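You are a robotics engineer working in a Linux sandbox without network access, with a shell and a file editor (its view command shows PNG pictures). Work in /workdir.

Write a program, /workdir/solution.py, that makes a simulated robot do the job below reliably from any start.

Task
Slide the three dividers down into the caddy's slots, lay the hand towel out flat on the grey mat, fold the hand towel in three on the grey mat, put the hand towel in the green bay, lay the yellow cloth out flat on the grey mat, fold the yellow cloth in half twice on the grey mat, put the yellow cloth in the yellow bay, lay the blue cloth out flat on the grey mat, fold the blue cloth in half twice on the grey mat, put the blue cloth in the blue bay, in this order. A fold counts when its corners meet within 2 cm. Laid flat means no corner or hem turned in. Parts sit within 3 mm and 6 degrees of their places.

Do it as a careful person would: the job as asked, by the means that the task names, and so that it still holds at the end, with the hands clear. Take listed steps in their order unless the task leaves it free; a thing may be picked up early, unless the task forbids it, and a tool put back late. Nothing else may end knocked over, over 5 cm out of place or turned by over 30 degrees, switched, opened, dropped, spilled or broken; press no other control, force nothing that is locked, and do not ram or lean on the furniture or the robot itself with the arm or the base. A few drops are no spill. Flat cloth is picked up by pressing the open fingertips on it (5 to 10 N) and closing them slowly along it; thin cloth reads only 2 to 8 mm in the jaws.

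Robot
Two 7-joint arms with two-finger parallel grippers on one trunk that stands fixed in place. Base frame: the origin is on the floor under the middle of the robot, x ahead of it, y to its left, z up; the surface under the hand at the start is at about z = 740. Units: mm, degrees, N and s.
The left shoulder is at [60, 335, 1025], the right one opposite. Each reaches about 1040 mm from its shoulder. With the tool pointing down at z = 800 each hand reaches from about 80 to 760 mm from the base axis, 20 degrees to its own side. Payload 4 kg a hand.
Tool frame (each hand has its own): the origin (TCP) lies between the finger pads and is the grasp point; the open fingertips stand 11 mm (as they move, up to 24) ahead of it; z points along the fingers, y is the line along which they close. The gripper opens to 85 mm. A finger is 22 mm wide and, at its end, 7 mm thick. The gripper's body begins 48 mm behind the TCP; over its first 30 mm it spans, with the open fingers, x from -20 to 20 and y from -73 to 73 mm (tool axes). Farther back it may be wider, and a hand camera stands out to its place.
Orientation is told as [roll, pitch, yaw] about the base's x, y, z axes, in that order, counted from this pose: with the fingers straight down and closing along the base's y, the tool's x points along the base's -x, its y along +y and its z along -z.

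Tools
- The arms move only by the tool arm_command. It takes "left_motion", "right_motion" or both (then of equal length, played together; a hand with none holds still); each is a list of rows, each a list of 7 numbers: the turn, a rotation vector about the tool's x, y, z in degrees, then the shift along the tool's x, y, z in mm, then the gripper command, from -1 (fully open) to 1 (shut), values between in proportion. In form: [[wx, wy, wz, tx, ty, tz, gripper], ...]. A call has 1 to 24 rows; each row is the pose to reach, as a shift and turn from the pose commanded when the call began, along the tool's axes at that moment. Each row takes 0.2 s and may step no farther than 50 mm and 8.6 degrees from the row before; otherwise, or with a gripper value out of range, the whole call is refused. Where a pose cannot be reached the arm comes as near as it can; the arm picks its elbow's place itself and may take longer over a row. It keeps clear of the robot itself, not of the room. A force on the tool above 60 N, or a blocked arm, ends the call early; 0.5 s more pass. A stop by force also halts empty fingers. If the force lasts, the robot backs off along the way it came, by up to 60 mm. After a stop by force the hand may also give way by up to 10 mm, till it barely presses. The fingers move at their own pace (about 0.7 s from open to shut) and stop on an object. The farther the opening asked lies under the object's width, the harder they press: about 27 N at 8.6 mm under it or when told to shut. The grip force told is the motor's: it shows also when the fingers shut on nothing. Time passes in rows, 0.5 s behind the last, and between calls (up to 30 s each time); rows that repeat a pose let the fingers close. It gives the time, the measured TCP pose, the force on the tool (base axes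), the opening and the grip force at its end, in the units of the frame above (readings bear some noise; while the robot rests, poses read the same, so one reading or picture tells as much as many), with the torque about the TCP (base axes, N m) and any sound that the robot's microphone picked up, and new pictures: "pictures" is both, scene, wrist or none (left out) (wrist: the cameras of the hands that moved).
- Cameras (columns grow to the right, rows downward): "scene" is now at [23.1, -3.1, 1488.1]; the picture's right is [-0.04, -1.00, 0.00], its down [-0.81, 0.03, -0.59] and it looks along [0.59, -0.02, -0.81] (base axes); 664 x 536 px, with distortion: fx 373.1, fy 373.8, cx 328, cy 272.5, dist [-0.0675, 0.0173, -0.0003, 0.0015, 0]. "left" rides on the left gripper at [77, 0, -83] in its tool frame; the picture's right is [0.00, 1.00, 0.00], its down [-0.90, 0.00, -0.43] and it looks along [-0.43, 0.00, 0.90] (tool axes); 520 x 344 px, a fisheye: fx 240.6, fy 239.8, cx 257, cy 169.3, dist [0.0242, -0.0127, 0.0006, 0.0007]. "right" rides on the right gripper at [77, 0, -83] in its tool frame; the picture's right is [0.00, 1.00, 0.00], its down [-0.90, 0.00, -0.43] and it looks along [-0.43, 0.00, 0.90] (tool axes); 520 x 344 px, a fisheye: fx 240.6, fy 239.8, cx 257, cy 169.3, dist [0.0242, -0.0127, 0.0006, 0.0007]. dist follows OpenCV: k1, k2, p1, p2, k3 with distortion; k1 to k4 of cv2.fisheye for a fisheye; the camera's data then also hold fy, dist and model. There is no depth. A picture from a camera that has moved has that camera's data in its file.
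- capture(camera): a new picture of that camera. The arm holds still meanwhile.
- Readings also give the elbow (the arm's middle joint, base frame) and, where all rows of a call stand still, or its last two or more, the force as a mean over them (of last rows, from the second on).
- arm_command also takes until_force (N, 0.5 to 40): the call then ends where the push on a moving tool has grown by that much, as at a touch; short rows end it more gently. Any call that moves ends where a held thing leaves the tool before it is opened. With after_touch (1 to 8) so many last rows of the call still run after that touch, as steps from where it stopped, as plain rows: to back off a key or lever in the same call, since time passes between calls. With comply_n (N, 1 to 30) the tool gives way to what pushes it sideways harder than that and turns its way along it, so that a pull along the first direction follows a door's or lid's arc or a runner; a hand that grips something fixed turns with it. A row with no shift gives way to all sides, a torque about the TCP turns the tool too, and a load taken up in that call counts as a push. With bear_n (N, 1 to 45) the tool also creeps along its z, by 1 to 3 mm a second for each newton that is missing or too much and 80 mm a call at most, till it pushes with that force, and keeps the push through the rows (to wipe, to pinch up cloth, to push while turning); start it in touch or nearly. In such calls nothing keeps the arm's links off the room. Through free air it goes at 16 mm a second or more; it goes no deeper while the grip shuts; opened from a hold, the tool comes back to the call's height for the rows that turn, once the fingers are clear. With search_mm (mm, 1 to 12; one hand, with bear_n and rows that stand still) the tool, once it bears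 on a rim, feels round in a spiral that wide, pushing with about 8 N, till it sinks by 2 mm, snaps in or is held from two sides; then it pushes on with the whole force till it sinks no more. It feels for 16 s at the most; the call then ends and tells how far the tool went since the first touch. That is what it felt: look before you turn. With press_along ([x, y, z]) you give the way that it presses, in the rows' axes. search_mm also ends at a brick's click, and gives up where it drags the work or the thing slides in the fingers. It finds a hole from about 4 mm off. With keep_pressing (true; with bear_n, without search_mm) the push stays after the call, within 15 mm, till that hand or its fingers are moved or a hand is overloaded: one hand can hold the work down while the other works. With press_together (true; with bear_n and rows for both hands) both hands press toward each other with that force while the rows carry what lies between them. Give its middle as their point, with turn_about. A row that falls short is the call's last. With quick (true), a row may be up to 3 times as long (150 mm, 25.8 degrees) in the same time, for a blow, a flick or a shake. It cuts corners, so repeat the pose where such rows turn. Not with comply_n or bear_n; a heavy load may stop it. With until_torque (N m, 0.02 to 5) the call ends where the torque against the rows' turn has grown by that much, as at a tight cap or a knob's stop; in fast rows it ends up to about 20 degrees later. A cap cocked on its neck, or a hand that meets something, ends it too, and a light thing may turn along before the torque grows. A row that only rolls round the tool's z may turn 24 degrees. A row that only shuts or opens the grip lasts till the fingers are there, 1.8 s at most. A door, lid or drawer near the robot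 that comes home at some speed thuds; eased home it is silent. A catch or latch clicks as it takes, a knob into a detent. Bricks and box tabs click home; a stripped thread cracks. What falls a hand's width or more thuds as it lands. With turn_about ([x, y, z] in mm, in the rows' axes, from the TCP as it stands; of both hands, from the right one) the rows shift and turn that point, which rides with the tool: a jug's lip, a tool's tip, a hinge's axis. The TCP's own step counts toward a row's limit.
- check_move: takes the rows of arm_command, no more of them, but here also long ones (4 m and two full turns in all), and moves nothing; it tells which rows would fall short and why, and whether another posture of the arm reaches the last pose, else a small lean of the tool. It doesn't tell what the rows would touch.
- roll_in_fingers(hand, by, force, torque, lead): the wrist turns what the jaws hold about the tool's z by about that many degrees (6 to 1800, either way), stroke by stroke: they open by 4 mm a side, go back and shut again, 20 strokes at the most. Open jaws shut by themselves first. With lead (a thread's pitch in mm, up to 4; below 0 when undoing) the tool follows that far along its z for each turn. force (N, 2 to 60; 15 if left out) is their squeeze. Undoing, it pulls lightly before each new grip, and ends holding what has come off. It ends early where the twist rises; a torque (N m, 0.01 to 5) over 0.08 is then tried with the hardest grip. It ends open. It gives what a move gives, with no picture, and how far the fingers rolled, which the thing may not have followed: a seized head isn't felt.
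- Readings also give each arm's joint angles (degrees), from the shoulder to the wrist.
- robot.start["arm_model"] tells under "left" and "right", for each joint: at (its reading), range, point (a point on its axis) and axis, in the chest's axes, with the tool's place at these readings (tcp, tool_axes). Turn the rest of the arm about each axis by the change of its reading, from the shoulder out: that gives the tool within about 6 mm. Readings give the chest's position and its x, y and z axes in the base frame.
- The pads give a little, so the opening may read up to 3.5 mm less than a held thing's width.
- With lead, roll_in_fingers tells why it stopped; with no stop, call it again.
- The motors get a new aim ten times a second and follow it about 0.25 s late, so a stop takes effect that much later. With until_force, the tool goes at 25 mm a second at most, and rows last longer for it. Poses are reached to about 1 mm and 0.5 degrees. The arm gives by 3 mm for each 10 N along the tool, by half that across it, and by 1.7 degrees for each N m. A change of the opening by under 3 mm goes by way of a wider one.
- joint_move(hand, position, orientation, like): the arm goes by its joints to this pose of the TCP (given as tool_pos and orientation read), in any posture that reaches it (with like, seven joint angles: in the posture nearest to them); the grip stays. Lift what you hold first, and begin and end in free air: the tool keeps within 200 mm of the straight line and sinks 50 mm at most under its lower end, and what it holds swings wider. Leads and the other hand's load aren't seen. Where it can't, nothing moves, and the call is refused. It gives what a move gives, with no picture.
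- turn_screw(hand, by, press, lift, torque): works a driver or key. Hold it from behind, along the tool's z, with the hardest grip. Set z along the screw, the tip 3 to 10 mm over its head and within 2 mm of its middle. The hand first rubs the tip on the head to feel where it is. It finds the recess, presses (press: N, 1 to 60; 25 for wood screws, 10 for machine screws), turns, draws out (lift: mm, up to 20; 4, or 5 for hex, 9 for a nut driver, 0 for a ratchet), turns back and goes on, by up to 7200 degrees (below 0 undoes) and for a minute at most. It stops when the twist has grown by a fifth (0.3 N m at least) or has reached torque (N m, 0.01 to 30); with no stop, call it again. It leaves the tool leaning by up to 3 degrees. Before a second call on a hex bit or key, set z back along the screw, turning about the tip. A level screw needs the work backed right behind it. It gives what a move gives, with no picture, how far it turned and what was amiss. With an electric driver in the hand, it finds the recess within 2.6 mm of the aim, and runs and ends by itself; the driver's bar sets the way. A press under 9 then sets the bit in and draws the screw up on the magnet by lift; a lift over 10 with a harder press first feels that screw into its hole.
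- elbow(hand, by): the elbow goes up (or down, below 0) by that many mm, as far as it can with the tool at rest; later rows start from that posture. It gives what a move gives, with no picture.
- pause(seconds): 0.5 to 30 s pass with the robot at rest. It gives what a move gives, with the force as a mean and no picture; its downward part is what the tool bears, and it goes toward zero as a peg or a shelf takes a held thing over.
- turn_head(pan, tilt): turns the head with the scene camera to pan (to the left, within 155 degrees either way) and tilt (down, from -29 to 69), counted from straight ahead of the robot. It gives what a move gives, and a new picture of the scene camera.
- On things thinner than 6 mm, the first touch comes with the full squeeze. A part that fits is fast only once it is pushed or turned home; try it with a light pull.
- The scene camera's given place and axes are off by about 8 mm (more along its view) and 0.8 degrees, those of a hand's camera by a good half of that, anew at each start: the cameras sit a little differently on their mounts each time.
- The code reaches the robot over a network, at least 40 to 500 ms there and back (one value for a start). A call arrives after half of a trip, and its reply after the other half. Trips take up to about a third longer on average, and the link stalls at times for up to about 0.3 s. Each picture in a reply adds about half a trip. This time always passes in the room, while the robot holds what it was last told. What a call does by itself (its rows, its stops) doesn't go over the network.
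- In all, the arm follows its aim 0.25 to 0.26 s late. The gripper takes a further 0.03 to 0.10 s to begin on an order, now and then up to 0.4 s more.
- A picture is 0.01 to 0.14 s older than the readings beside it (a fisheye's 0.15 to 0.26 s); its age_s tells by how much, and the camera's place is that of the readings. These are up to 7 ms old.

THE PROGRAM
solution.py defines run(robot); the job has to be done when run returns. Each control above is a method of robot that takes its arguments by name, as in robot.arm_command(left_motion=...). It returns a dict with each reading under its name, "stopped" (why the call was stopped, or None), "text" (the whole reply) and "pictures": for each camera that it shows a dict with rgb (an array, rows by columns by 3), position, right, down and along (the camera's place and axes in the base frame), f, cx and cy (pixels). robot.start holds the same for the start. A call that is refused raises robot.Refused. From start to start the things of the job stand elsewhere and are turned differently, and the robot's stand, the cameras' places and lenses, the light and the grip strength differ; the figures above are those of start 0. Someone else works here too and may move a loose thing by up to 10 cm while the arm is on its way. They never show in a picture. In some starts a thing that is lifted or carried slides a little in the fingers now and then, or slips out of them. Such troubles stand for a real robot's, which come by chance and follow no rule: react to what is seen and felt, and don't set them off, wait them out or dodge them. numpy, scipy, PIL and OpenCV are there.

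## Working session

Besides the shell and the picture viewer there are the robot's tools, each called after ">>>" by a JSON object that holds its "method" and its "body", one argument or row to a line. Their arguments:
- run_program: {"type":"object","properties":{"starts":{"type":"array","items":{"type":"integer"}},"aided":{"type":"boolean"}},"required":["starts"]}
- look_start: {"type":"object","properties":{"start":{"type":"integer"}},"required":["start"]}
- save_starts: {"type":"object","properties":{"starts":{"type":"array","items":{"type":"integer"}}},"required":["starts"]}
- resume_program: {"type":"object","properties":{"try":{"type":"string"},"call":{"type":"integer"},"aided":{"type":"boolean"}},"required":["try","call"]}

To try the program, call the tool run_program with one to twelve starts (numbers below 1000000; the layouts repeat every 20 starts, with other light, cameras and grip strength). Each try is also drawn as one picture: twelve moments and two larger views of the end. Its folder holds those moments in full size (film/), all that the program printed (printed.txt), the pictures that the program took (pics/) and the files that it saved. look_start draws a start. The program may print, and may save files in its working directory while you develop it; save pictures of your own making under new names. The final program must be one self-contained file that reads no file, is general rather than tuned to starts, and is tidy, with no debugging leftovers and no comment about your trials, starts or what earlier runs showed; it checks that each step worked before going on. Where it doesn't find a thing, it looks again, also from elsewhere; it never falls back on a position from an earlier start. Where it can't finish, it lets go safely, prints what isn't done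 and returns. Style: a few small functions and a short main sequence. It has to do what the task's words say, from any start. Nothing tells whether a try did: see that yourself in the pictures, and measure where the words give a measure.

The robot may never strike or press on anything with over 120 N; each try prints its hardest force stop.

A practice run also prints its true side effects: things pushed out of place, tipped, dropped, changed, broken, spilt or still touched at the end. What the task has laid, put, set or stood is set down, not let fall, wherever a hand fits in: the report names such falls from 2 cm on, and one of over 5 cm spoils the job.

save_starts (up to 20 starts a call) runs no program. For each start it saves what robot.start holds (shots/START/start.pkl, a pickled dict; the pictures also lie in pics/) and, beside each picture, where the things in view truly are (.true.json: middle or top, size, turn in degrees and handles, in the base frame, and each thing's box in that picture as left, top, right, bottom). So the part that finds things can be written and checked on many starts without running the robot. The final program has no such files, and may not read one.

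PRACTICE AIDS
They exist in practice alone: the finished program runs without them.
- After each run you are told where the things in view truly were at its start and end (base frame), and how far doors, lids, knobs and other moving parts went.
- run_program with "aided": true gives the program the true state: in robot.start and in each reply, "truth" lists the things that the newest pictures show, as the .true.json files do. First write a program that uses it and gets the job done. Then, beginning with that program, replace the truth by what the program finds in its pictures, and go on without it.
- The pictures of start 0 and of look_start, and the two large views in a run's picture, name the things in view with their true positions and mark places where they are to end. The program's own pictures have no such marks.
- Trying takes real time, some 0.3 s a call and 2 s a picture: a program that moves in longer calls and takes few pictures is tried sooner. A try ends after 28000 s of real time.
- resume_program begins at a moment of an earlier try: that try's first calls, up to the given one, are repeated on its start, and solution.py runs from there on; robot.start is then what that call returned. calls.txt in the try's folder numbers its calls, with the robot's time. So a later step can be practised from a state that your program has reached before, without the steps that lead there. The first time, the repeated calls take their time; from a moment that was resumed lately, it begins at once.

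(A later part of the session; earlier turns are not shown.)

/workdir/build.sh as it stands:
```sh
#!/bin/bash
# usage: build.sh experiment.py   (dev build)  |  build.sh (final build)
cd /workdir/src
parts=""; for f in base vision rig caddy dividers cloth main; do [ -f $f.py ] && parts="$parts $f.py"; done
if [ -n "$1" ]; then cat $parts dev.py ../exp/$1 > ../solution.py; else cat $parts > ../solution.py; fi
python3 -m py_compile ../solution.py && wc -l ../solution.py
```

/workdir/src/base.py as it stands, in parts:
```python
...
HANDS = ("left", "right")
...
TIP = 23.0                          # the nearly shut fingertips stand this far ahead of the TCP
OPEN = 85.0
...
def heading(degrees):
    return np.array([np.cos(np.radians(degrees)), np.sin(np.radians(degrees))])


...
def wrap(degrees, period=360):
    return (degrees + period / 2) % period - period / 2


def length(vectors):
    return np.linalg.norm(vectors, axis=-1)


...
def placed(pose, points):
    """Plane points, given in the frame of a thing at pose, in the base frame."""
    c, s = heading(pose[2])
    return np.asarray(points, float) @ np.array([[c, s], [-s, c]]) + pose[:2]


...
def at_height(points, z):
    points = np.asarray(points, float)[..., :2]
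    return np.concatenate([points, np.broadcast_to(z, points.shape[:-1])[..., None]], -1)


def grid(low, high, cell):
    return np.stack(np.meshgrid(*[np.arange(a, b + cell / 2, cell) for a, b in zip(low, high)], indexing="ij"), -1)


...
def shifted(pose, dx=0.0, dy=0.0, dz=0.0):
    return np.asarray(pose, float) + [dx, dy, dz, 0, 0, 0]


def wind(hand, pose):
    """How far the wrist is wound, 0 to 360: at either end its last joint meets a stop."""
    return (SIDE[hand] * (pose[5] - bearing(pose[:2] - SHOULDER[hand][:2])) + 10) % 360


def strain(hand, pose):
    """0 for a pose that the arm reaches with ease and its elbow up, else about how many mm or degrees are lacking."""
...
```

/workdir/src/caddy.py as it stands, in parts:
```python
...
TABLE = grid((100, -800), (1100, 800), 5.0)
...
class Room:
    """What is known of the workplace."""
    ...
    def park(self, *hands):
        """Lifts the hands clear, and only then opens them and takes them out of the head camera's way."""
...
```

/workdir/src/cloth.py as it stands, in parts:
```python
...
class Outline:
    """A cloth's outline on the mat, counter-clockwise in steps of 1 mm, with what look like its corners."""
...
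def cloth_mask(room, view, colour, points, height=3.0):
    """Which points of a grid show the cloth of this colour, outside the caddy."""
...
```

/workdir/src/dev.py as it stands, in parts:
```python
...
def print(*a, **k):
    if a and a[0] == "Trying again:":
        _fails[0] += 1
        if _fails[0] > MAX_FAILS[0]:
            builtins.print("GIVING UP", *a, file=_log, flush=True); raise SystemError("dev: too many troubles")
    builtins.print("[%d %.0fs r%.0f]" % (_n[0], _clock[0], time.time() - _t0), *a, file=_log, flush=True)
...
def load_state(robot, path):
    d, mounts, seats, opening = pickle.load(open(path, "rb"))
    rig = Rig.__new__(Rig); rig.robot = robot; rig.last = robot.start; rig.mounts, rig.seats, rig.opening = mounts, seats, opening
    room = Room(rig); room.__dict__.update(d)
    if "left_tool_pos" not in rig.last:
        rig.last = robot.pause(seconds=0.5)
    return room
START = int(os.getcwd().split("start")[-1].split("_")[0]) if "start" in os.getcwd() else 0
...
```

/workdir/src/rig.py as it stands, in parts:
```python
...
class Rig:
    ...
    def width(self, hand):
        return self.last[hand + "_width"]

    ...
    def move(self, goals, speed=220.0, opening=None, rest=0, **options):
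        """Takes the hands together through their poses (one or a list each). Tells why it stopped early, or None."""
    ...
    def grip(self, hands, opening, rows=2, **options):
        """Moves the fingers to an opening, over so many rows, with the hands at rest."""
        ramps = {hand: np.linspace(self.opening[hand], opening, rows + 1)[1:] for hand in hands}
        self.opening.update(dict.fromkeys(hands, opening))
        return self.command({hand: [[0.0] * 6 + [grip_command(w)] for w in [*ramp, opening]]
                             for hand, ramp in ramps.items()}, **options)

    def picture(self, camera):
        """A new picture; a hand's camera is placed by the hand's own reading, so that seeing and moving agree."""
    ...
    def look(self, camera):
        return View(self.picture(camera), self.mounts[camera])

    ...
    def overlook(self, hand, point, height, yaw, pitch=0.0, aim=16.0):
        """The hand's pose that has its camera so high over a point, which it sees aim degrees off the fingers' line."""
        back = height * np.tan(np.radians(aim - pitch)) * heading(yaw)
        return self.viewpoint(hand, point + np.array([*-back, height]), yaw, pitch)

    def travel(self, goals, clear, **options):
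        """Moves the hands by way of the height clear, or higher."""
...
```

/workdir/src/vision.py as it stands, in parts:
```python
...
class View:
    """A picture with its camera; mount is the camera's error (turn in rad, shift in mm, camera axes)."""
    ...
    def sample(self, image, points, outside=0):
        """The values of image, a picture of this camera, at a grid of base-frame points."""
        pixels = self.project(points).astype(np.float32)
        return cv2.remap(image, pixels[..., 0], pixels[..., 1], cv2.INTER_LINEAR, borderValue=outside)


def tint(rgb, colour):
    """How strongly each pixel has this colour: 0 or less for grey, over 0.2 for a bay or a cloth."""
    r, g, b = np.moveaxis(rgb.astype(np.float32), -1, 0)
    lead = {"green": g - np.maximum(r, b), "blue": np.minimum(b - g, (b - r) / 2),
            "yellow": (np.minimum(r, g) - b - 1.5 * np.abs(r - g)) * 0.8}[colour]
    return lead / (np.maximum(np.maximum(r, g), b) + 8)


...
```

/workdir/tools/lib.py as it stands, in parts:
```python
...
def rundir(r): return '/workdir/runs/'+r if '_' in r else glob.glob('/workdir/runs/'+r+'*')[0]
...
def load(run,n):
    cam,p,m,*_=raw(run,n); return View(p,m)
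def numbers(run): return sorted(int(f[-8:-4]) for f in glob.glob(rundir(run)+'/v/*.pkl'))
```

View /workdir/view/m.png

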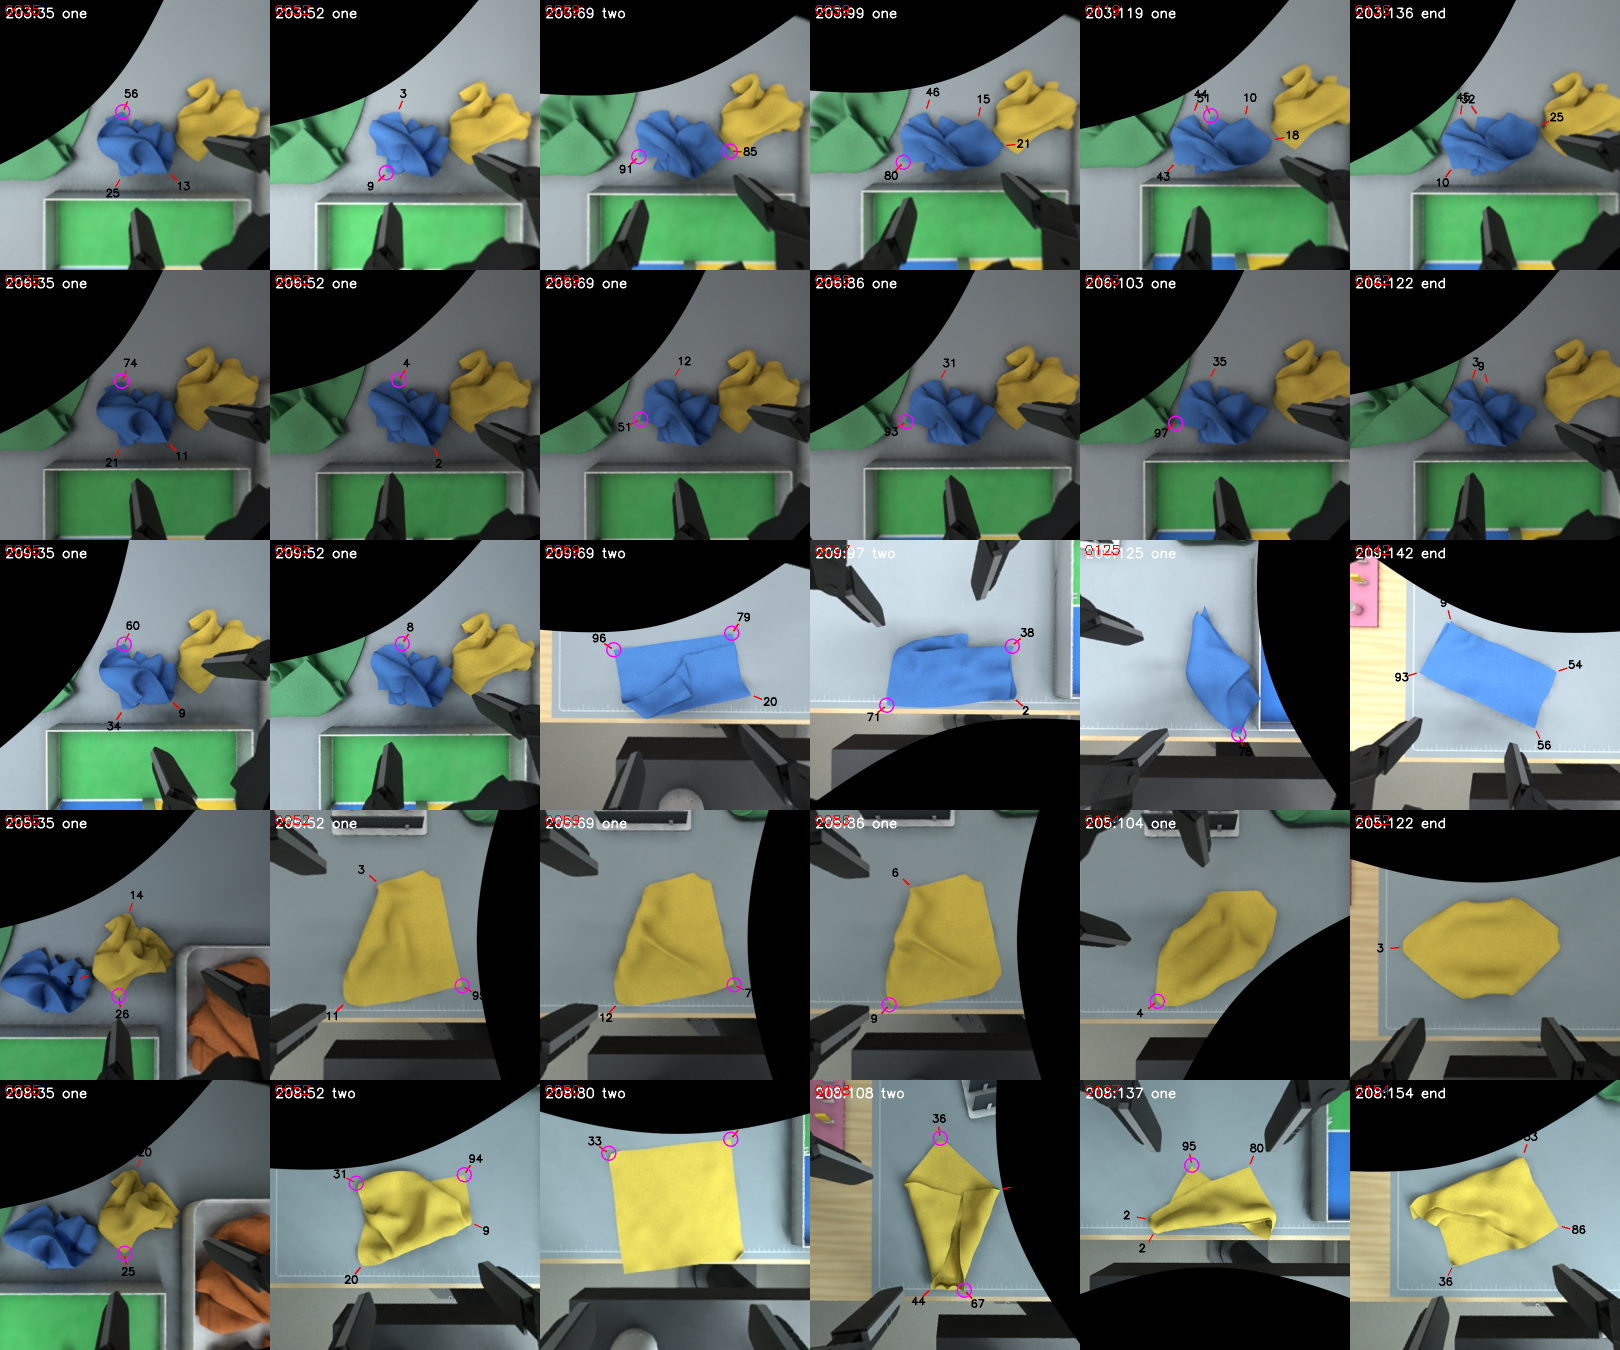

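```bash
cd /workdir && cat tools/pv.py tools/lib.py tools/mont.py; ls runs/010_start207/v | tr '\n' ' '; echo; sed -n '/^11[1-7] /p' runs/010_start207/spy.txt | cut -c1-420; echo; sed -n '/^5[3-6] /p' runs/010_start205/spy.txt | cut -c1-330
```

```text
import sys, cv2, numpy as np, pickle, glob
# usage: pv.py run cols scale n1 n2 ... | a-b   -> view/m.png
run=glob.glob('/workdir/runs/'+sys.argv[1]+'*')[0] if not sys.argv[1].startswith('/') else sys.argv[1]
if '_' in sys.argv[1]: run='/workdir/runs/'+sys.argv[1]
cols, sc = int(sys.argv[2]), float(sys.argv[3])
have=sorted(int(f[-8:-4]) for f in glob.glob(run+'/v/*.pkl'))
ns=[]
for a in sys.argv[4:]:
    if '-' in a: lo,hi=map(int,a.split('-')); ns+=[n for n in have if lo<=n<=hi]
    else: ns.append(int(a))
ims=[]
for n in ns:
    cam,p,*_=pickle.load(open(run+'/v/%04d.pkl'%n,'rb'))
    im=p['rgb'][:,:,::-1]
    if cam=='scene': im=im[60:404,0:520]
    im=cv2.resize(im,None,fx=sc,fy=sc,interpolation=cv2.INTER_CUBIC if sc>1 else cv2.INTER_AREA).copy()
    cv2.putText(im,'%d %s'%(n,cam[0]),(4,14),0,0.5,(0,0,255),1); ims.append(im)
H,W=ims[0].shape[:2]; rows=(len(ims)+cols-1)//cols
M=np.zeros((H*rows,W*cols,3),np.uint8)
for k,i in enumerate(ims): M[(k//cols)*H:(k//cols+1)*H,(k%cols)*W:(k%cols+1)*W]=i
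cv2.imwrite('/workdir/view/m.png',M)
import glob, pickle, os
for f in ['base','vision','rig','caddy','dividers','cloth']:
    if os.path.exists(f'/workdir/src/{f}.py'): exec(open(f'/workdir/src/{f}.py').read())
np.set_printoptions(suppress=True,precision=1,linewidth=200)
def rundir(r): return '/workdir/runs/'+r if '_' in r else glob.glob('/workdir/runs/'+r+'*')[0]
def raw(run,n): return pickle.load(open(rundir(run)+'/v/%04d.pkl'%n,'rb'))
def load(run,n):
    cam,p,m,*_=raw(run,n); return View(p,m)
def numbers(run): return sorted(int(f[-8:-4]) for f in glob.glob(rundir(run)+'/v/*.pkl'))
import sys, cv2, numpy as np
# usage: mont.py out cols scale files...
out, cols, sc = sys.argv[1], int(sys.argv[2]), float(sys.argv[3])
ims=[]
for f in sys.argv[4:]:
    crop=None
    if '@' in f:
        f,c=f.split('@'); crop=list(map(int,c.split(',')))
    im=cv2.imread(f)
    if crop: im=im[crop[1]:crop[3],crop[0]:crop[2]]
    im=cv2.resize(im,None,fx=sc,fy=sc,interpolation=cv2.INTER_CUBIC if sc>1 else cv2.INTER_AREA)
    cv2.putText(im,f.split('/')[-1][:-4],(4,14),0,0.45,(0,0,255),1)
    ims.append(im)
H=max(i.shape[0] for i in ims); W=max(i.shape[1] for i in ims)
rows=(len(ims)+cols-1)//cols
M=np.zeros((H*rows,W*cols,3),np.uint8)
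for k,i in enumerate(ims):
    M[(k//cols)*H:(k//cols)*H+i.shape[0],(k%cols)*W:(k%cols)*W+i.shape[1]]=i
cv2.imwrite(out,M)
0003.pkl 0004.pkl 0009.pkl 0011.pkl 0013.pkl 0015.pkl 0017.pkl 0021.pkl 0023.pkl 0025.pkl 0027.pkl 0029.pkl 0032.pkl 0035.pkl 0041.pkl 0043.pkl 0050.pkl 0053.pkl 0060.pkl 0061.pkl 0064.pkl 0067.pkl 0069.pkl 0070.pkl 0079.pkl 0082.pkl 0089.pkl 0090.pkl 0093.pkl 0095.pkl 0097.pkl 0098.pkl 0107.pkl 0110.pkl 0117.pkl 0118.pkl 0121.pkl 0124.pkl 0126.pkl 0127.pkl 0136.pkl 0139.pkl 0144.pkl 0146.pkl 0153.pkl 0156.pkl 
111 joint_move {'hand': 'left', 'position': [330.0, 560.0, 1020.0], 'orientation': [0.0, 0.0, 130.0], 'like': [-49.80557109226519, 35.0, -12.0, 85.0, 5.0, 60.0, 84.80557109226518]} 307.9 ([329.5, 560.5, 1020.4], [-0.2, 0.0, 129.9], [-0.4, 0.0, 0.8], 85.1, 0.1, [-63.8, 9.8, -27.1, 101.9, 4.8, 69.2, 85.5]) None
112 arm_command {'left_motion': 18, 'right_motion': 18} 312.6 ([572.1, 388.3, 809.3], [0.5, -0.1, 139.0], [-0.1, -0.7, 0.0], 42.3, 0.0, [-19.9, 45.5, -22.0, 89.2, 20.1, 49.7, 31.6]) ([586.6, 158.4, 811.0], [-0.1, 5.0, -132.1], [0.4, -0.3, 0.4], 42.5, 0.1, [36.0, 68.5, -25.2, 36.4, 24.0, 73.1, -3.1]) None
113 arm_command {'left_motion': 11, 'until_force': 4} 315.4 ([572.3, 385.1, 765.9], [0.2, -0.1, 139.0], [-0.8, 0.2, 2.1], 42.9, 0.1, [-18.2, 49.3, -19.9, 90.9, 21.8, 43.9, 29.8]) stopped in row 11 (left hand): the force on the tool changed by as much as was asked; the commanded pose now lies on the row's line, as far along as the tool got
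114 arm_command {'right_motion': 11, 'until_force': 4} 318.3 ([586.3, 159.9, 767.1], [-0.3, 5.2, -132.0], [0.3, 1.1, 1.4], 42.8, 0.1, [35.9, 71.2, -24.4, 38.6, 24.1, 68.1, -3.5]) stopped in row 11 (right hand): the force on the tool changed by as much as was asked; the commanded pose now lies on the row's line, as far along as the tool got
115 arm_command {'left_motion': 11, 'right_motion': 11, 'bear_n': 7} 323.1 ([572.5, 380.8, 767.4], [0.2, 0.4, 139.0], [-0.5, -4.1, 7.6], 4.0, 29.0, [-18.1, 49.0, -20.2, 91.2, 21.5, 43.5, 29.7]) ([585.3, 162.8, 767.6], [-0.1, 5.4, -131.5], [-1.9, 1.7, 6.8], 0.2, 23.7, [36.1, 71.2, -24.3, 38.6, 24.1, 67.9, -3.2]) None
116 arm_command {'left_motion': 4, 'right_motion': 4} 324.5 ([570.6, 383.2, 781.9], [-0.1, 0.1, 139.2], [-0.6, -0.2, 0.6], 3.7, 28.8, [-18.3, 47.4, -20.3, 91.2, 21.1, 45.1, 29.9]) ([585.4, 160.3, 778.3], [0.0, 5.1, -131.6], [-0.6, -0.1, -0.3], 0.2, 23.6, [36.2, 70.4, -24.1, 38.2, 23.8, 69.4, -3.0]) stopped in row 4 (right hand): the held thing left the tool; the commanded pose is now the measured one

53 arm_command {'left_motion': 12} 158.9 ([317.2, 195.5, 809.2], [-0.1, -0.1, 146.9], [0.7, 0.3, 0.1], 42.5, 0.0, [27.1, 24.0, -0.4, 133.6, 0.7, 22.6, 4.9]) None
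54 arm_command {'left_motion': 11, 'until_force': 4} 161.9 ([320.5, 196.3, 764.0], [-0.2, 0.0, 146.9], [-1.3, 0.0, 2.0], 42.5, 0.1, [27.0, 32.3, -0.1, 135.2, 1.0, 12.4, 5.0]) stopped in row 11 (left hand): the force on the tool changed by as much as was asked; the commanded pose now lies on the row's line, as far along as the to
55 arm_command {'left_motion': 11, 'bear_n': 7} 169.8 ([321.0, 195.8, 765.5], [-0.3, 0.4, 147.3], [0.6, 1.8, 6.8], 0.1, 1.6, [27.2, 32.0, 0.1, 135.5, 0.8, 12.1, 4.7]) None
56 arm_command {'left_motion': 4} 171.3 ([320.6, 197.4, 788.1], [-0.2, 0.3, 147.3], [0.2, 0.1, 0.5], 0.1, 0.1, [26.7, 27.7, -0.2, 134.7, 0.9, 17.3, 4.9]) None
```

```bash
cd /workdir && cat > tools/pm.py <<'EOF'
import sys, cv2, numpy as np, pickle, glob
# usage: pm.py cols scale crop|- run:n,n,a-b ...   -> view/m.png   (run like 010_207)
cols, sc, crop = int(sys.argv[1]), float(sys.argv[2]), sys.argv[3]
ims=[]
for spec in sys.argv[4:]:
    r,ns=spec.split(':'); a,b=r.split('_'); run=glob.glob('/workdir/runs/%s_start%s*'%(a,b))[0]
    have=sorted(int(f[-8:-4]) for f in glob.glob(run+'/v/*.pkl')); want=[]
    for s in ns.split(','):
        if '-' in s: lo,hi=map(int,s.split('-')); want+=[n for n in have if lo<=n<=hi]
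        else: want.append(int(s))
    for n in want:
        cam,p,*_=pickle.load(open(run+'/v/%04d.pkl'%n,'rb'))
        im=p['rgb'][:,:,::-1]
        if cam=='scene': im=im[60:404,0:520]
        if crop!='-': x0,y0,x1,y1=map(int,crop.split(',')); im=im[y0:y1,x0:x1]
        im=cv2.resize(im,None,fx=sc,fy=sc,interpolation=cv2.INTER_CUBIC if sc>1 else cv2.INTER_AREA).copy()
        cv2.putText(im,'%s:%d %s'%(b,n,cam[0]),(4,14),0,0.5,(0,0,255),1); ims.append(im)
H,W=ims[0].shape[:2]; rows=(len(ims)+cols-1)//cols
M=np.zeros((H*rows,W*cols,3),np.uint8)
for k,i in enumerate(ims): M[(k//cols)*H:(k//cols+1)*H,(k%cols)*W:(k%cols+1)*W]=i
cv2.imwrite('/workdir/view/m.png',M)
EOF
python3 tools/pm.py 4 1.3 110,110,410,344 010_207:60,61,117,118 010_205:57,74,92,110 010_208:59,60,87,88 010_204:88,89 010_201:88,89
```

```text
(no output)
```

View /workdir/view/m.png

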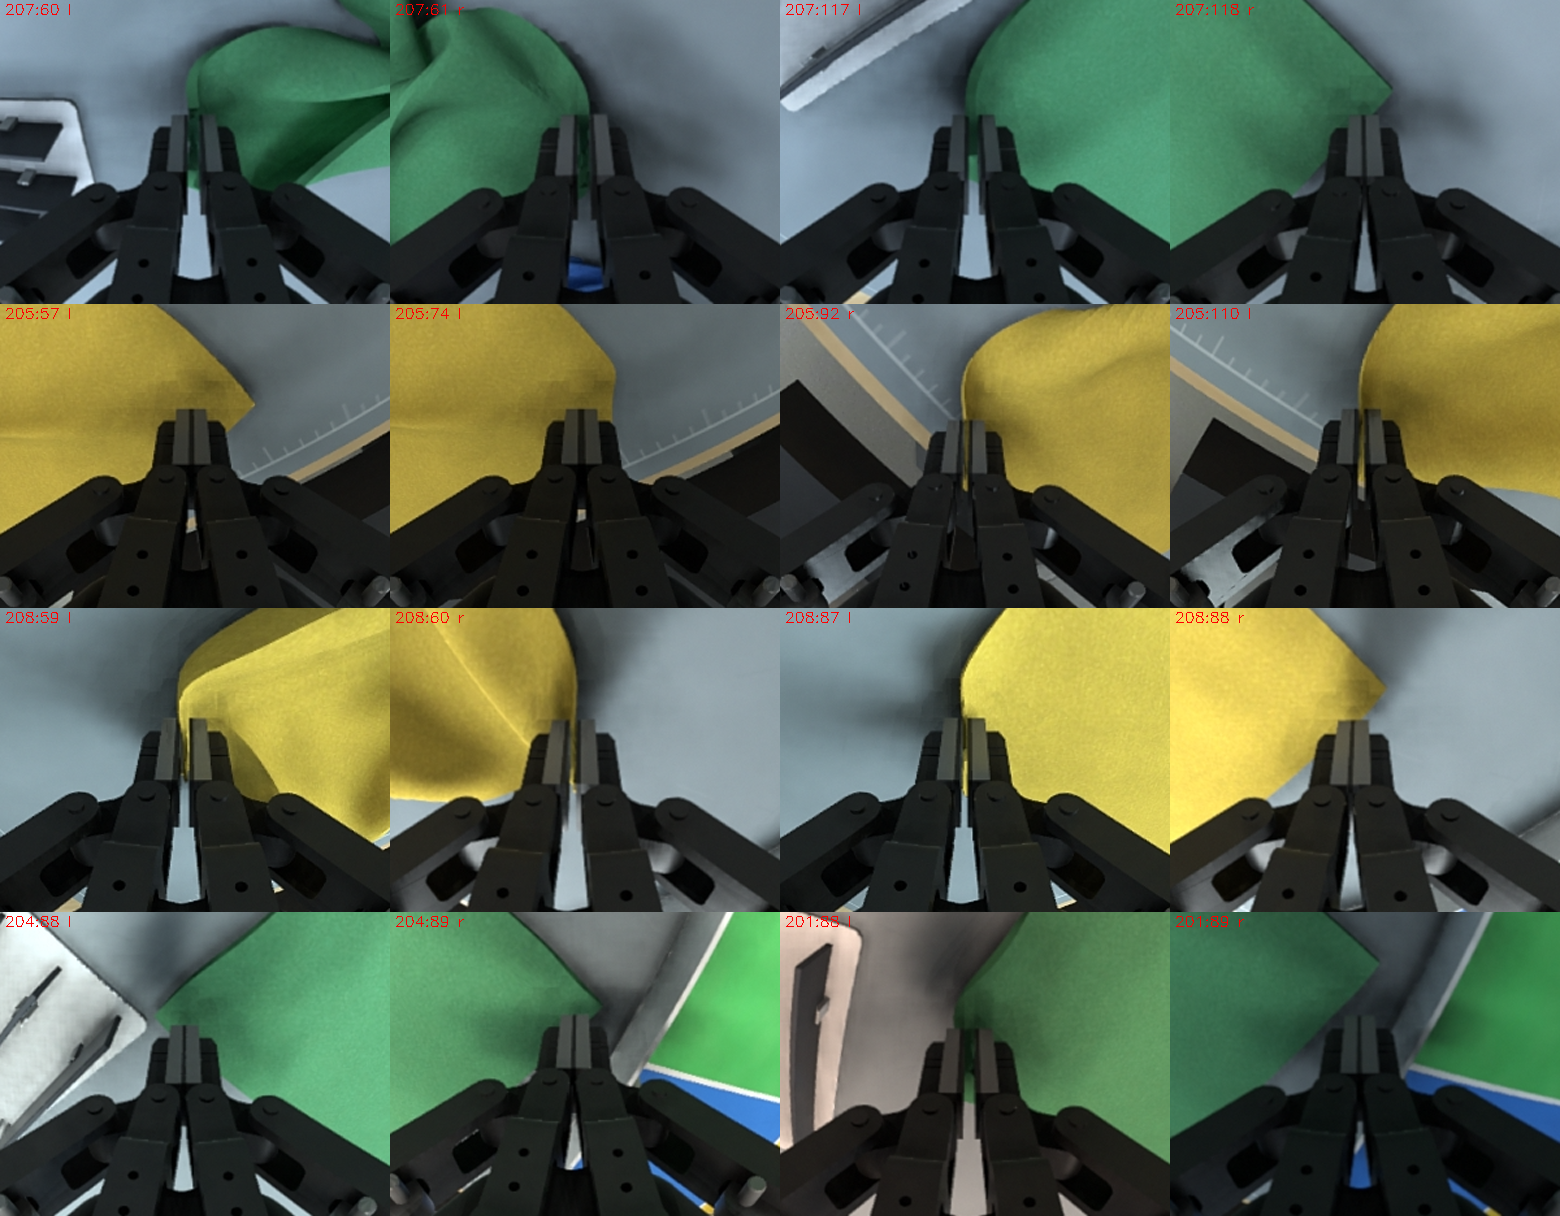

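```bash
cd /workdir && ls runs/010_start207 && sed -n '106,113p' runs/010_start207/calls.txt | cut -c1-200; head -3 runs/010_start207/calls.txt | cut -c1-200; sed -n '78,82p' runs/010_start208/calls.txt | cut -c1-200; grep outline runs/010_start208/log.txt | sed 's/array//g; s/np.float64//g' | cut -c1-330 | sed -n 3p; grep outline runs/010_start209/log.txt | sed 's/array//g; s/np.float64//g' | cut -c1-330 | sed -n '3p;6p'
```

```text
calls.txt
film
film.png
log.txt
o
pics
printed.txt
solution.py
spy.txt
state_survey.pkl
v
106 301.1 s joint_move
107 301.2 s capture
108 303.8 s joint_move
109 304.8 s arm_command
110 305.0 s capture
111 307.9 s joint_move
112 312.6 s arm_command
113 315.4 s arm_command
1 4.0 s joint_move
2 8.1 s joint_move
3 8.3 s capture
78 232.3 s joint_move
79 233.5 s arm_command
80 233.8 s capture
81 240.9 s joint_move
82 245.6 s arm_command
[80 234s r379] outline 2 60271.0 ((350.3818664550781, 247.65133666992188), (249.35604858398438, 252.15283203125), 5.346921443939209) [(([485.6, 139. ]), (0.94)), (([457. , 382.9]), (0.34))]
[69 192s r329] outline 2 33249.0 ((332.7110290527344, 328.5411376953125), (145.14195251464844, 256.0397033691406), 8.94122314453125) [(([384.4, 466.4]), (0.96)), (([417.5, 229.8]), (0.79))]
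[142 348s r544] outline 5 30391.0 ((416.4134216308594, 423.9122619628906), (255.77569580078125, 124.57089233398438), 65.16743469238281) [(([417.6, 564.5]), (0.94)), (([305.9, 332.6]), (0.56)), (([419.2, 289.8]), (0.54))]
```

```bash
cd /workdir
cat > exp/p1.py <<'EOF'
def near_corner(room, hand, colour, guess, yaw):
    rig = room.rig
    pose = rig.overlook(hand, at_height(guess, room.mat), 230, yaw, 0, 12)
    rig.travel({hand: pose}, room.mat + 100, opening=OPEN, rest=1)
    view, points = rig.look(hand), grid(guess - 100, guess + 100, 1.0)
    o = Outline(cloth_mask(room, view, colour, points), points)
    return min(o.corners, key=lambda c: length(c.tip - guess))

VARIANTS = {"A": (30, 0, 0, 40, 0), "B": (24, 0, 0, 30, 0), "C": (30, 0, 90, 36, 0), "D": (31, 11, 45, 40, 0), "E": (40, 0, 0, 60, 0), "F": (14, 0, 0, 42, 5)}
def dev(robot):
    room = load_state(robot, "/workdir/runs/010_start%d/state_survey.pkl" % START); rig = room.rig
    colour = {207: "green", 208: "yellow"}[START]
    corners = {207: [(598, 152, -40), (253, 124, -130)], 208: [(485, 139, -40), (457, 383, 50)]}[START]
    hand = "left"
    room.park(*HANDS)
    for k, name in enumerate("ABCDEFFEDCBA"):
        u, v, turn, opening, roll = VARIANTS[name]
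        x, y, out = corners[k // 6]
        yaw = min((out + turn + 90, out + turn - 90), key=lambda w: strain(hand, np.array([x, y, 800, 0, 0, w])) + 0.01 * abs(wind(hand, np.array([x, y, 800, 0, 0, w])) - 170))
        c = near_corner(room, hand, colour, np.array([x, y], float), yaw)
        corners[k // 6] = (*c.tip, out)
        outw = c.outward if c.score > 0.3 else out
        spot = placed([*c.tip, outw + 180], (u, v))
        yaw = yaw + wrap(outw - out)
        r = roll * np.sign(heading(yaw + 90) @ heading(outw)) * -1
        pose = np.array([*spot, room.mat + TIP, r, 0, yaw])
        rig.move({hand: shifted(pose, dz=25)}, opening=opening)
        rig.move({hand: shifted(pose, dz=-8)}, speed=25, until_force=4)
        t = _clock[0]
        rig.grip([hand], 0, rows=10, bear_n=7)
        w0, g0, t = rig.width(hand), rig.last[hand + "_grasp_force"], _clock[0] - t
        down = rig.pose(hand); rig.picture(hand)
        s = rig.move({hand: shifted(down, dz=70)}, speed=80, rest=1)
        rig.picture(hand)
        print("RES", name, "corner", c.tip, round(c.score, 2), "t %.1f" % t, "shut", w0, g0, "lifted", rig.width(hand), rig.last[hand + "_grasp_force"], bool(s))
        rig.move({hand: shifted(down, dz=6)}, speed=80)
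        rig.grip([hand], opening, rows=4)
        rig.move({hand: shifted(down, dz=50)}, speed=120)
EOF
./build.sh p1.py
```

```text
1045 ../solution.py
```

>>> {"method": "resume_program", "body": {
  "try": "010_start207",
  "call": 110
}}

```text
start 207: the program ran to its end; ended at 530 s after 134 calls; force stops 0; side effects: none; picture: runs/011_start207/film.png
truly, at the start (base frame, mm): divider middle [628.0, 360.0, 759.0], turned -100.0 degrees; divider middle [665.0, 354.0, 759.0], turned -100.0 degrees; divider middle [703.0, 347.0, 759.0], turned -100.0 degrees; hand towel middle [724.0, 56.0, 756.0]; grey mat top [660.0, -40.0, 740.0], turned 90.0 degrees; green bay top [532.0, -165.0, 744.0], turned -90.0 degrees; yellow cloth middle [753.0, -295.0, 760.0]; yellow bay top [366.0, -255.0, 744.0], turned -90.0 degrees; blue cloth middle [697.0, -147.0, 759.0]; blue bay top [366.0, -75.0, 744.0], turned -90.0 degrees; cloth caddy middle [442.0, -165.0, 757.0], turned -90.0 degrees; divider holder middle [665.0, 354.0, 748.0], turned -100.0 degrees
truly, at the end (base frame, mm): divider middle [628.0, 360.0, 759.0], turned -100.0 degrees; divider middle [665.0, 354.0, 759.0], turned -100.0 degrees; hand towel middle [434.0, 121.0, 746.0]; grey mat top [660.0, -40.0, 740.0], turned 90.0 degrees; green bay top [534.0, -169.0, 744.0], turned -90.0 degrees; yellow cloth middle [753.0, -295.0, 760.0]; yellow bay top [370.0, -260.0, 744.0], turned -90.0 degrees; blue cloth middle [697.0, -147.0, 759.0]; blue bay top [368.0, -80.0, 744.0], turned -90.0 degrees; cloth caddy middle [445.0, -170.0, 757.0], turned -90.0 degrees; orange t-shirt middle [396.0, -517.0, 766.0]; shirt basket middle [520.0, -525.0, 765.0], turned -90.0 degrees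; orange t-shirt middle [635.0, -509.0, 770.0]
```

>>> {"method": "resume_program", "body": {
  "try": "010_start208",
  "call": 80
}}

```text
start 208: the program ran to its end; ended at 526 s after 134 calls; force stops 0; side effects: none; picture: runs/012_start208/film.png
truly, at the start (base frame, mm): divider middle [637.0, 307.0, 759.0], turned -78.0 degrees; divider middle [674.0, 315.0, 759.0], turned -78.0 degrees; divider middle [711.0, 323.0, 759.0], turned -78.0 degrees; hand towel middle [724.0, 56.0, 756.0]; grey mat top [660.0, -40.0, 740.0], turned 90.0 degrees; green bay top [531.0, -165.0, 744.0], turned -90.0 degrees; yellow cloth middle [752.0, -295.0, 760.0]; yellow bay top [366.0, -255.0, 744.0], turned -90.0 degrees; blue cloth middle [697.0, -147.0, 759.0]; blue bay top [366.0, -75.0, 744.0], turned -90.0 degrees; cloth caddy middle [442.0, -165.0, 757.0], turned -90.0 degrees; orange t-shirt middle [635.0, -509.0, 770.0]; shirt basket middle [520.0, -525.0, 765.0], turned -90.0 degrees; orange t-shirt middle [396.0, -517.0, 766.0]; divider holder middle [674.0, 315.0, 748.0], turned -78.0 degrees
truly, at the end (base frame, mm): divider middle [637.0, 307.0, 759.0], turned -78.0 degrees; divider middle [674.0, 315.0, 759.0], turned -78.0 degrees; divider middle [711.0, 323.0, 759.0], turned -78.0 degrees; hand towel middle [724.0, 56.0, 756.0]; grey mat top [660.0, -40.0, 740.0], turned 90.0 degrees; green bay top [532.0, -165.0, 744.0], turned -90.0 degrees; yellow cloth middle [419.0, 364.0, 746.0]; yellow bay top [366.0, -255.0, 744.0], turned -90.0 degrees; blue cloth middle [696.0, -146.0, 757.0]; blue bay top [366.0, -75.0, 744.0], turned -90.0 degrees; orange t-shirt middle [396.0, -517.0, 766.0]; shirt basket middle [520.0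, -525.0, 765.0], turned -90.0 degrees; control knob middle [541.0, 687.0, 752.0], turned -90.0 degrees; cloth caddy middle [442.0, -165.0, 757.0], turned -90.0 degrees; orange t-shirt middle [635.0, -509.0, 770.0]; divider holder middle [674.0, 315.0, 748.0], turned -78.0 degrees
```

```bash
cd /workdir; ls -d runs/01[12]*; for r in runs/01[12]*; do stat -c '%y' $r/solution.py; grep -E "RES|Error|STOP" $r/log.txt | cut -c1-150; done
```

```text
runs/011_start207
runs/012_start208
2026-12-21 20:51:24.783342724 +0000
[8 309s r492] STOP stopped in row 3 (left hand): the held thing left the tool; the commanded pose is now the measured one
[9 309s r494] RES A corner [588.  104.4] 0.94 t 5.0 shut 0.0 23.4 lifted 0.0 23.3 True
[20 329s r531] STOP stopped in row 3 (left hand): the held thing left the tool; the commanded pose is now the measured one
[21 329s r532] RES B corner [597.6  94. ] 0.78 t 3.8 shut 0.2 24.0 lifted 0.2 23.2 True
[32 348s r579] RES C corner [602.8  87.3] 0.63 t 5.6 shut 4.4 19.9 lifted 4.4 19.3 False
[43 369s r644] RES D corner [611.5  83.9] 0.0 t 8.0 shut 6.6 12.6 lifted 4.9 28.4 False
[54 391s r730] RES E corner [619.8  74.7] 0.0 t 8.9 shut 7.8 12.2 lifted 6.6 7.8 False
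[65 408s r777] RES F corner [648.1  72.1] 0.65 t 3.9 shut 4.2 29.2 lifted 3.5 28.8 False
[76 426s r831] RES F corner [334.9  45. ] 0.0 t 3.7 shut 3.6 29.6 lifted 3.6 28.7 False
[87 447s r900] RES E corner [320.9  27.7] 0.63 t 8.4 shut 7.1 7.9 lifted 6.3 4.7 False
[98 467s r955] RES D corner [325.7  20.7] 0.01 t 5.0 shut 4.6 28.5 lifted 4.6 29.0 False
[109 487s r1006] RES C corner [321.6  20.5] 0.11 t 4.5 shut 2.5 28.5 lifted 1.8 28.6 False
[120 505s r1059] RES B corner [298.3  20.5] 0.0 t 3.7 shut 4.0 29.0 lifted 4.0 29.2 False
[131 525s r1113] RES A corner [308.4  20.5] 0.0 t 8.3 shut 6.5 12.3 lifted 4.5 28.9 False
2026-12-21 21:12:14.787751355 +0000
[9 253s r286] RES A corner [527.  233.9] 0.0 t 8.4 shut 3.0 4.9 lifted 3.0 5.0 False
[21 278s r316] RES B corner [527.4 232.8] 0.04 t 5.0 shut 2.6 20.9 lifted 2.6 20.8 False
[32 304s r353] RES C corner [551.5 236. ] 0.33 t 9.2 shut 1.8 7.3 lifted 1.8 6.9 False
[43 328s r396] RES D corner [574.6 245.6] 0.21 t 8.8 shut 4.8 4.6 lifted 2.5 21.1 False
[54 356s r465] RES E corner [577.6 248.4] 0.59 t 9.6 shut 7.3 5.5 lifted 3.8 20.8 False
[65 381s r531] RES F corner [581.4 257.5] 0.02 t 9.4 shut 3.6 5.9 lifted 3.4 4.6 False
[76 406s r597] RES F corner [426.3 385.7] 0.0 t 8.6 shut 3.2 2.9 lifted 3.2 3.0 False
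[87 428s r656] RES E corner [399.1 416.5] 0.0 t 8.2 shut 7.9 2.3 lifted 2.0 16.6 False
[98 454s r712] RES D corner [368.3 416.6] 0.0 t 9.8 shut 2.9 6.1 lifted 2.9 5.5 False
[109 472s r748] RES C corner [344.3 415.3] 0.07 t 3.2 shut 0.0 16.9 lifted 0.0 17.1 False
[120 495s r780] RES B corner [335.5 440. ] 0.39 t 4.0 shut 2.4 21.2 lifted 2.4 21.2 False
[131 520s r825] RES A corner [336.  444.8] 0.0 t 4.2 shut 0.0 17.3 lifted 0.0 17.2 False
```

```bash
cd /workdir && ls runs/011_start207/v | tr '\n' ' '; python3 tools/pm.py 9 0.6 110,40,410,320 011_207:1-140
```

```text
0003.pkl 0007.pkl 0009.pkl 0015.pkl 0019.pkl 0021.pkl 0026.pkl 0030.pkl 0032.pkl 0037.pkl 0041.pkl 0043.pkl 0048.pkl 0052.pkl 0054.pkl 0059.pkl 0063.pkl 0065.pkl 0070.pkl 0074.pkl 0076.pkl 0081.pkl 0085.pkl 0087.pkl 0092.pkl 0096.pkl 0098.pkl 0103.pkl 0107.pkl 0109.pkl 0114.pkl 0118.pkl 0120.pkl 0125.pkl 0129.pkl 0131.pkl 
```

View /workdir/view/m.png

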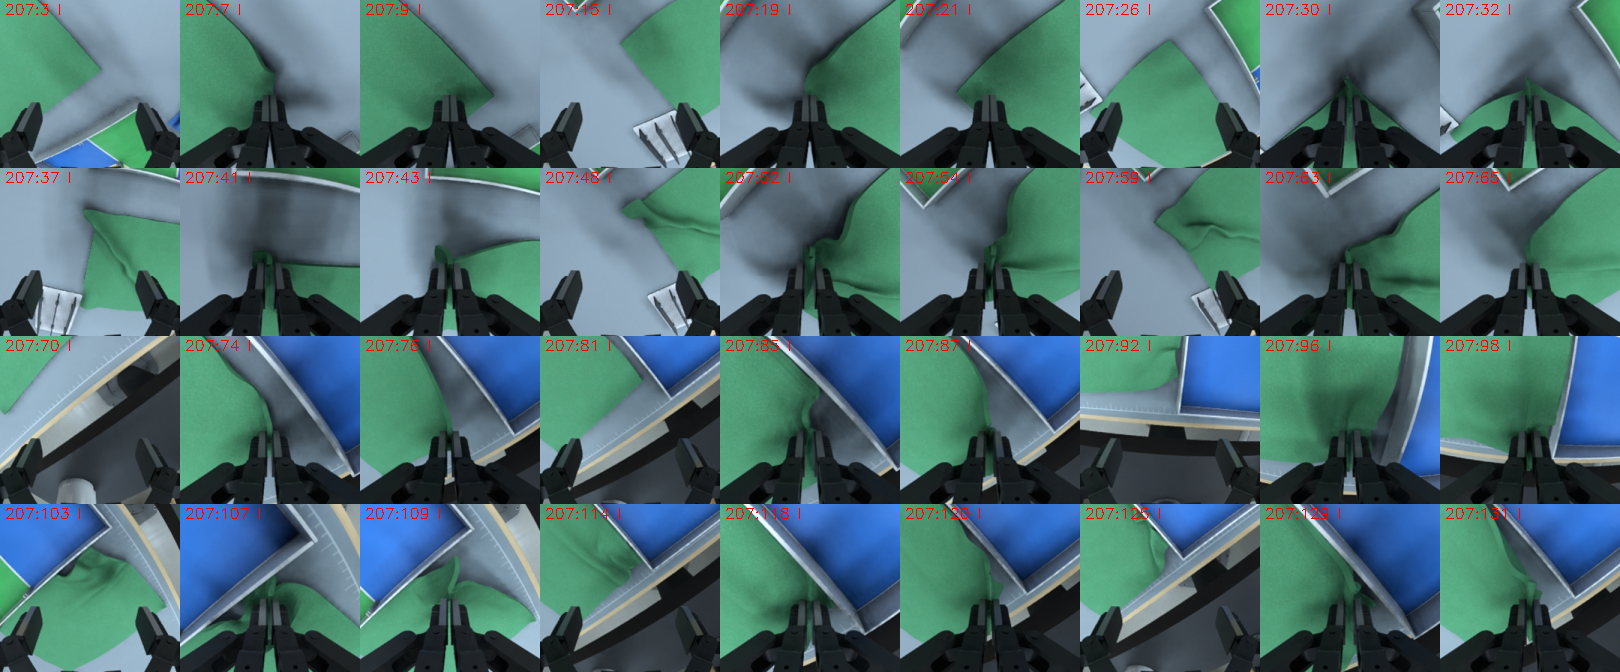

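```bash
cd /workdir
cat > tools/t_scene.py <<'EOF'
exec(open('/workdir/tools/lib.py').read())
class R: pass
def room_of(run):
    d, mounts, seats, opening = pickle.load(open(rundir(run)+'/state_survey.pkl','rb'))
    room = Room(None); room.__dict__.update(d); return room
room=room_of('010_start202'); print(numbers('010_start202'))
v=load('010_start202',32); top=v.sample(v.rgb,at_height(TABLE,room.mat+8))
t=tint(top,'yellow'); print(top[130,100], top[131,101], t[126:134,98:104].round(2)*100, top[60,300],t[60,300])
cv2.imwrite('/workdir/view/a.png',v.rgb[:,:,::-1])
for s in range(20):
    st=pickle.load(open(f'/workdir/shots/{s}/start.pkl','rb')); v=View(st['pictures']['scene'])
    o=(-50,-50) if s==3 else (0,0)
    out=[]
    for c,p in (('green',(724,56)),('blue',(697,-147)),('yellow',(753,-295)),('yellow',(700,640)),('yellow',(420,300))):
        g=grid(np.add(p,o)-25,np.add(p,o)+25,5.); rgb=v.sample(v.rgb,at_height(g,755))
        out.append((np.median(rgb.reshape(-1,3),0).astype(int).tolist(), round(float(np.median(tint(rgb,c))),2)))
    print(s,out[2:], out[0][1], out[1][1])
EOF
python3 tools/t_scene.py
```

```text
[3, 4, 9, 11, 13, 15, 17, 21, 23, 25, 27, 29, 32, 34, 36, 38]
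[169 141  58] [193 161  66] [[18. 18. 19. 20. 18. 19.]
 [18. 20. 20. 19. 19. 20.]
 [19. 21. 19. 19. 19. 21.]
 [19. 18. 19. 19. 19. 20.]
 [18. 19. 19. 18. 19. 19.]
 [20. 20. 17. 19. 20. 19.]
 [19. 18. 17. 19. 20. 19.]
 [18. 18. 20. 19. 20. 20.]] [236 202 154] -0.009836066
0 [([92, 96, 60], 0.14), ([219, 190, 155], 0.01), ([166, 186, 201], -0.25)] 0.26 0.31
1 [([187, 159, 65], 0.21), ([254, 224, 180], 0.03), ([193, 207, 213], -0.15)] 0.28 0.29
2 [([163, 141, 59], 0.22), ([241, 212, 165], 0.01), ([180, 197, 208], -0.2)] 0.28 0.3
3 [([151, 131, 56], 0.22), ([185, 156, 122], -0.03), ([130, 140, 149], -0.17)] 0.27 0.3
4 [([142, 121, 51], 0.21), ([205, 177, 138], 0.0), ([144, 155, 159], -0.15)] 0.29 0.3
5 [([140, 129, 56], 0.31), ([181, 164, 140], 0.03), ([112, 130, 143], -0.31)] 0.24 0.32
6 [([49, 53, 56], -0.18), ([191, 174, 144], 0.04), ([123, 142, 156], -0.3)] 0.27 0.31
7 [([83, 73, 28], 0.25), ([157, 139, 106], 0.04), ([131, 148, 157], -0.26)] 0.27 0.31
8 [([165, 142, 56], 0.23), ([254, 225, 172], 0.06), ([168, 177, 174], -0.09)] 0.31 0.28
9 [([139, 123, 52], 0.26), ([192, 169, 140], -0.03), ([122, 139, 150], -0.27)] 0.25 0.32
10 [([162, 149, 66], 0.3), ([222, 204, 161], 0.07), ([140, 159, 169], -0.25)] 0.25 0.31
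11 [([105, 99, 66], 0.25), ([254, 242, 200], 0.08), ([199, 219, 230], -0.2)] 0.25 0.3
12 [([193, 163, 65], 0.2), ([248, 210, 167], 0.0), ([161, 168, 168], -0.08)] 0.31 0.29
13 [([202, 176, 81], 0.22), ([249, 235, 208], 0.0), ([195, 208, 220], -0.15)] 0.23 0.3
14 [([182, 168, 78], 0.27), ([253, 237, 200], 0.04), ([167, 189, 211], -0.28)] 0.21 0.32
15 [([172, 158, 71], 0.29), ([231, 220, 187], 0.07), ([157, 177, 193], -0.26)] 0.23 0.31
16 [([118, 102, 43], 0.22), ([178, 154, 122], 0.01), ([112, 124, 133], -0.22)] 0.26 0.31
17 [([124, 109, 44], 0.26), ([152, 131, 105], -0.01), ([94, 104, 109], -0.21)] 0.28 0.31
18 [([200, 174, 69], 0.27), ([231, 211, 163], 0.09), ([171, 185, 182], -0.13)] 0.31 0.29
19 [([31, 34, 30], -0.04), ([228, 212, 164], 0.11), ([164, 187, 192], -0.26)] 0.28 0.31
```

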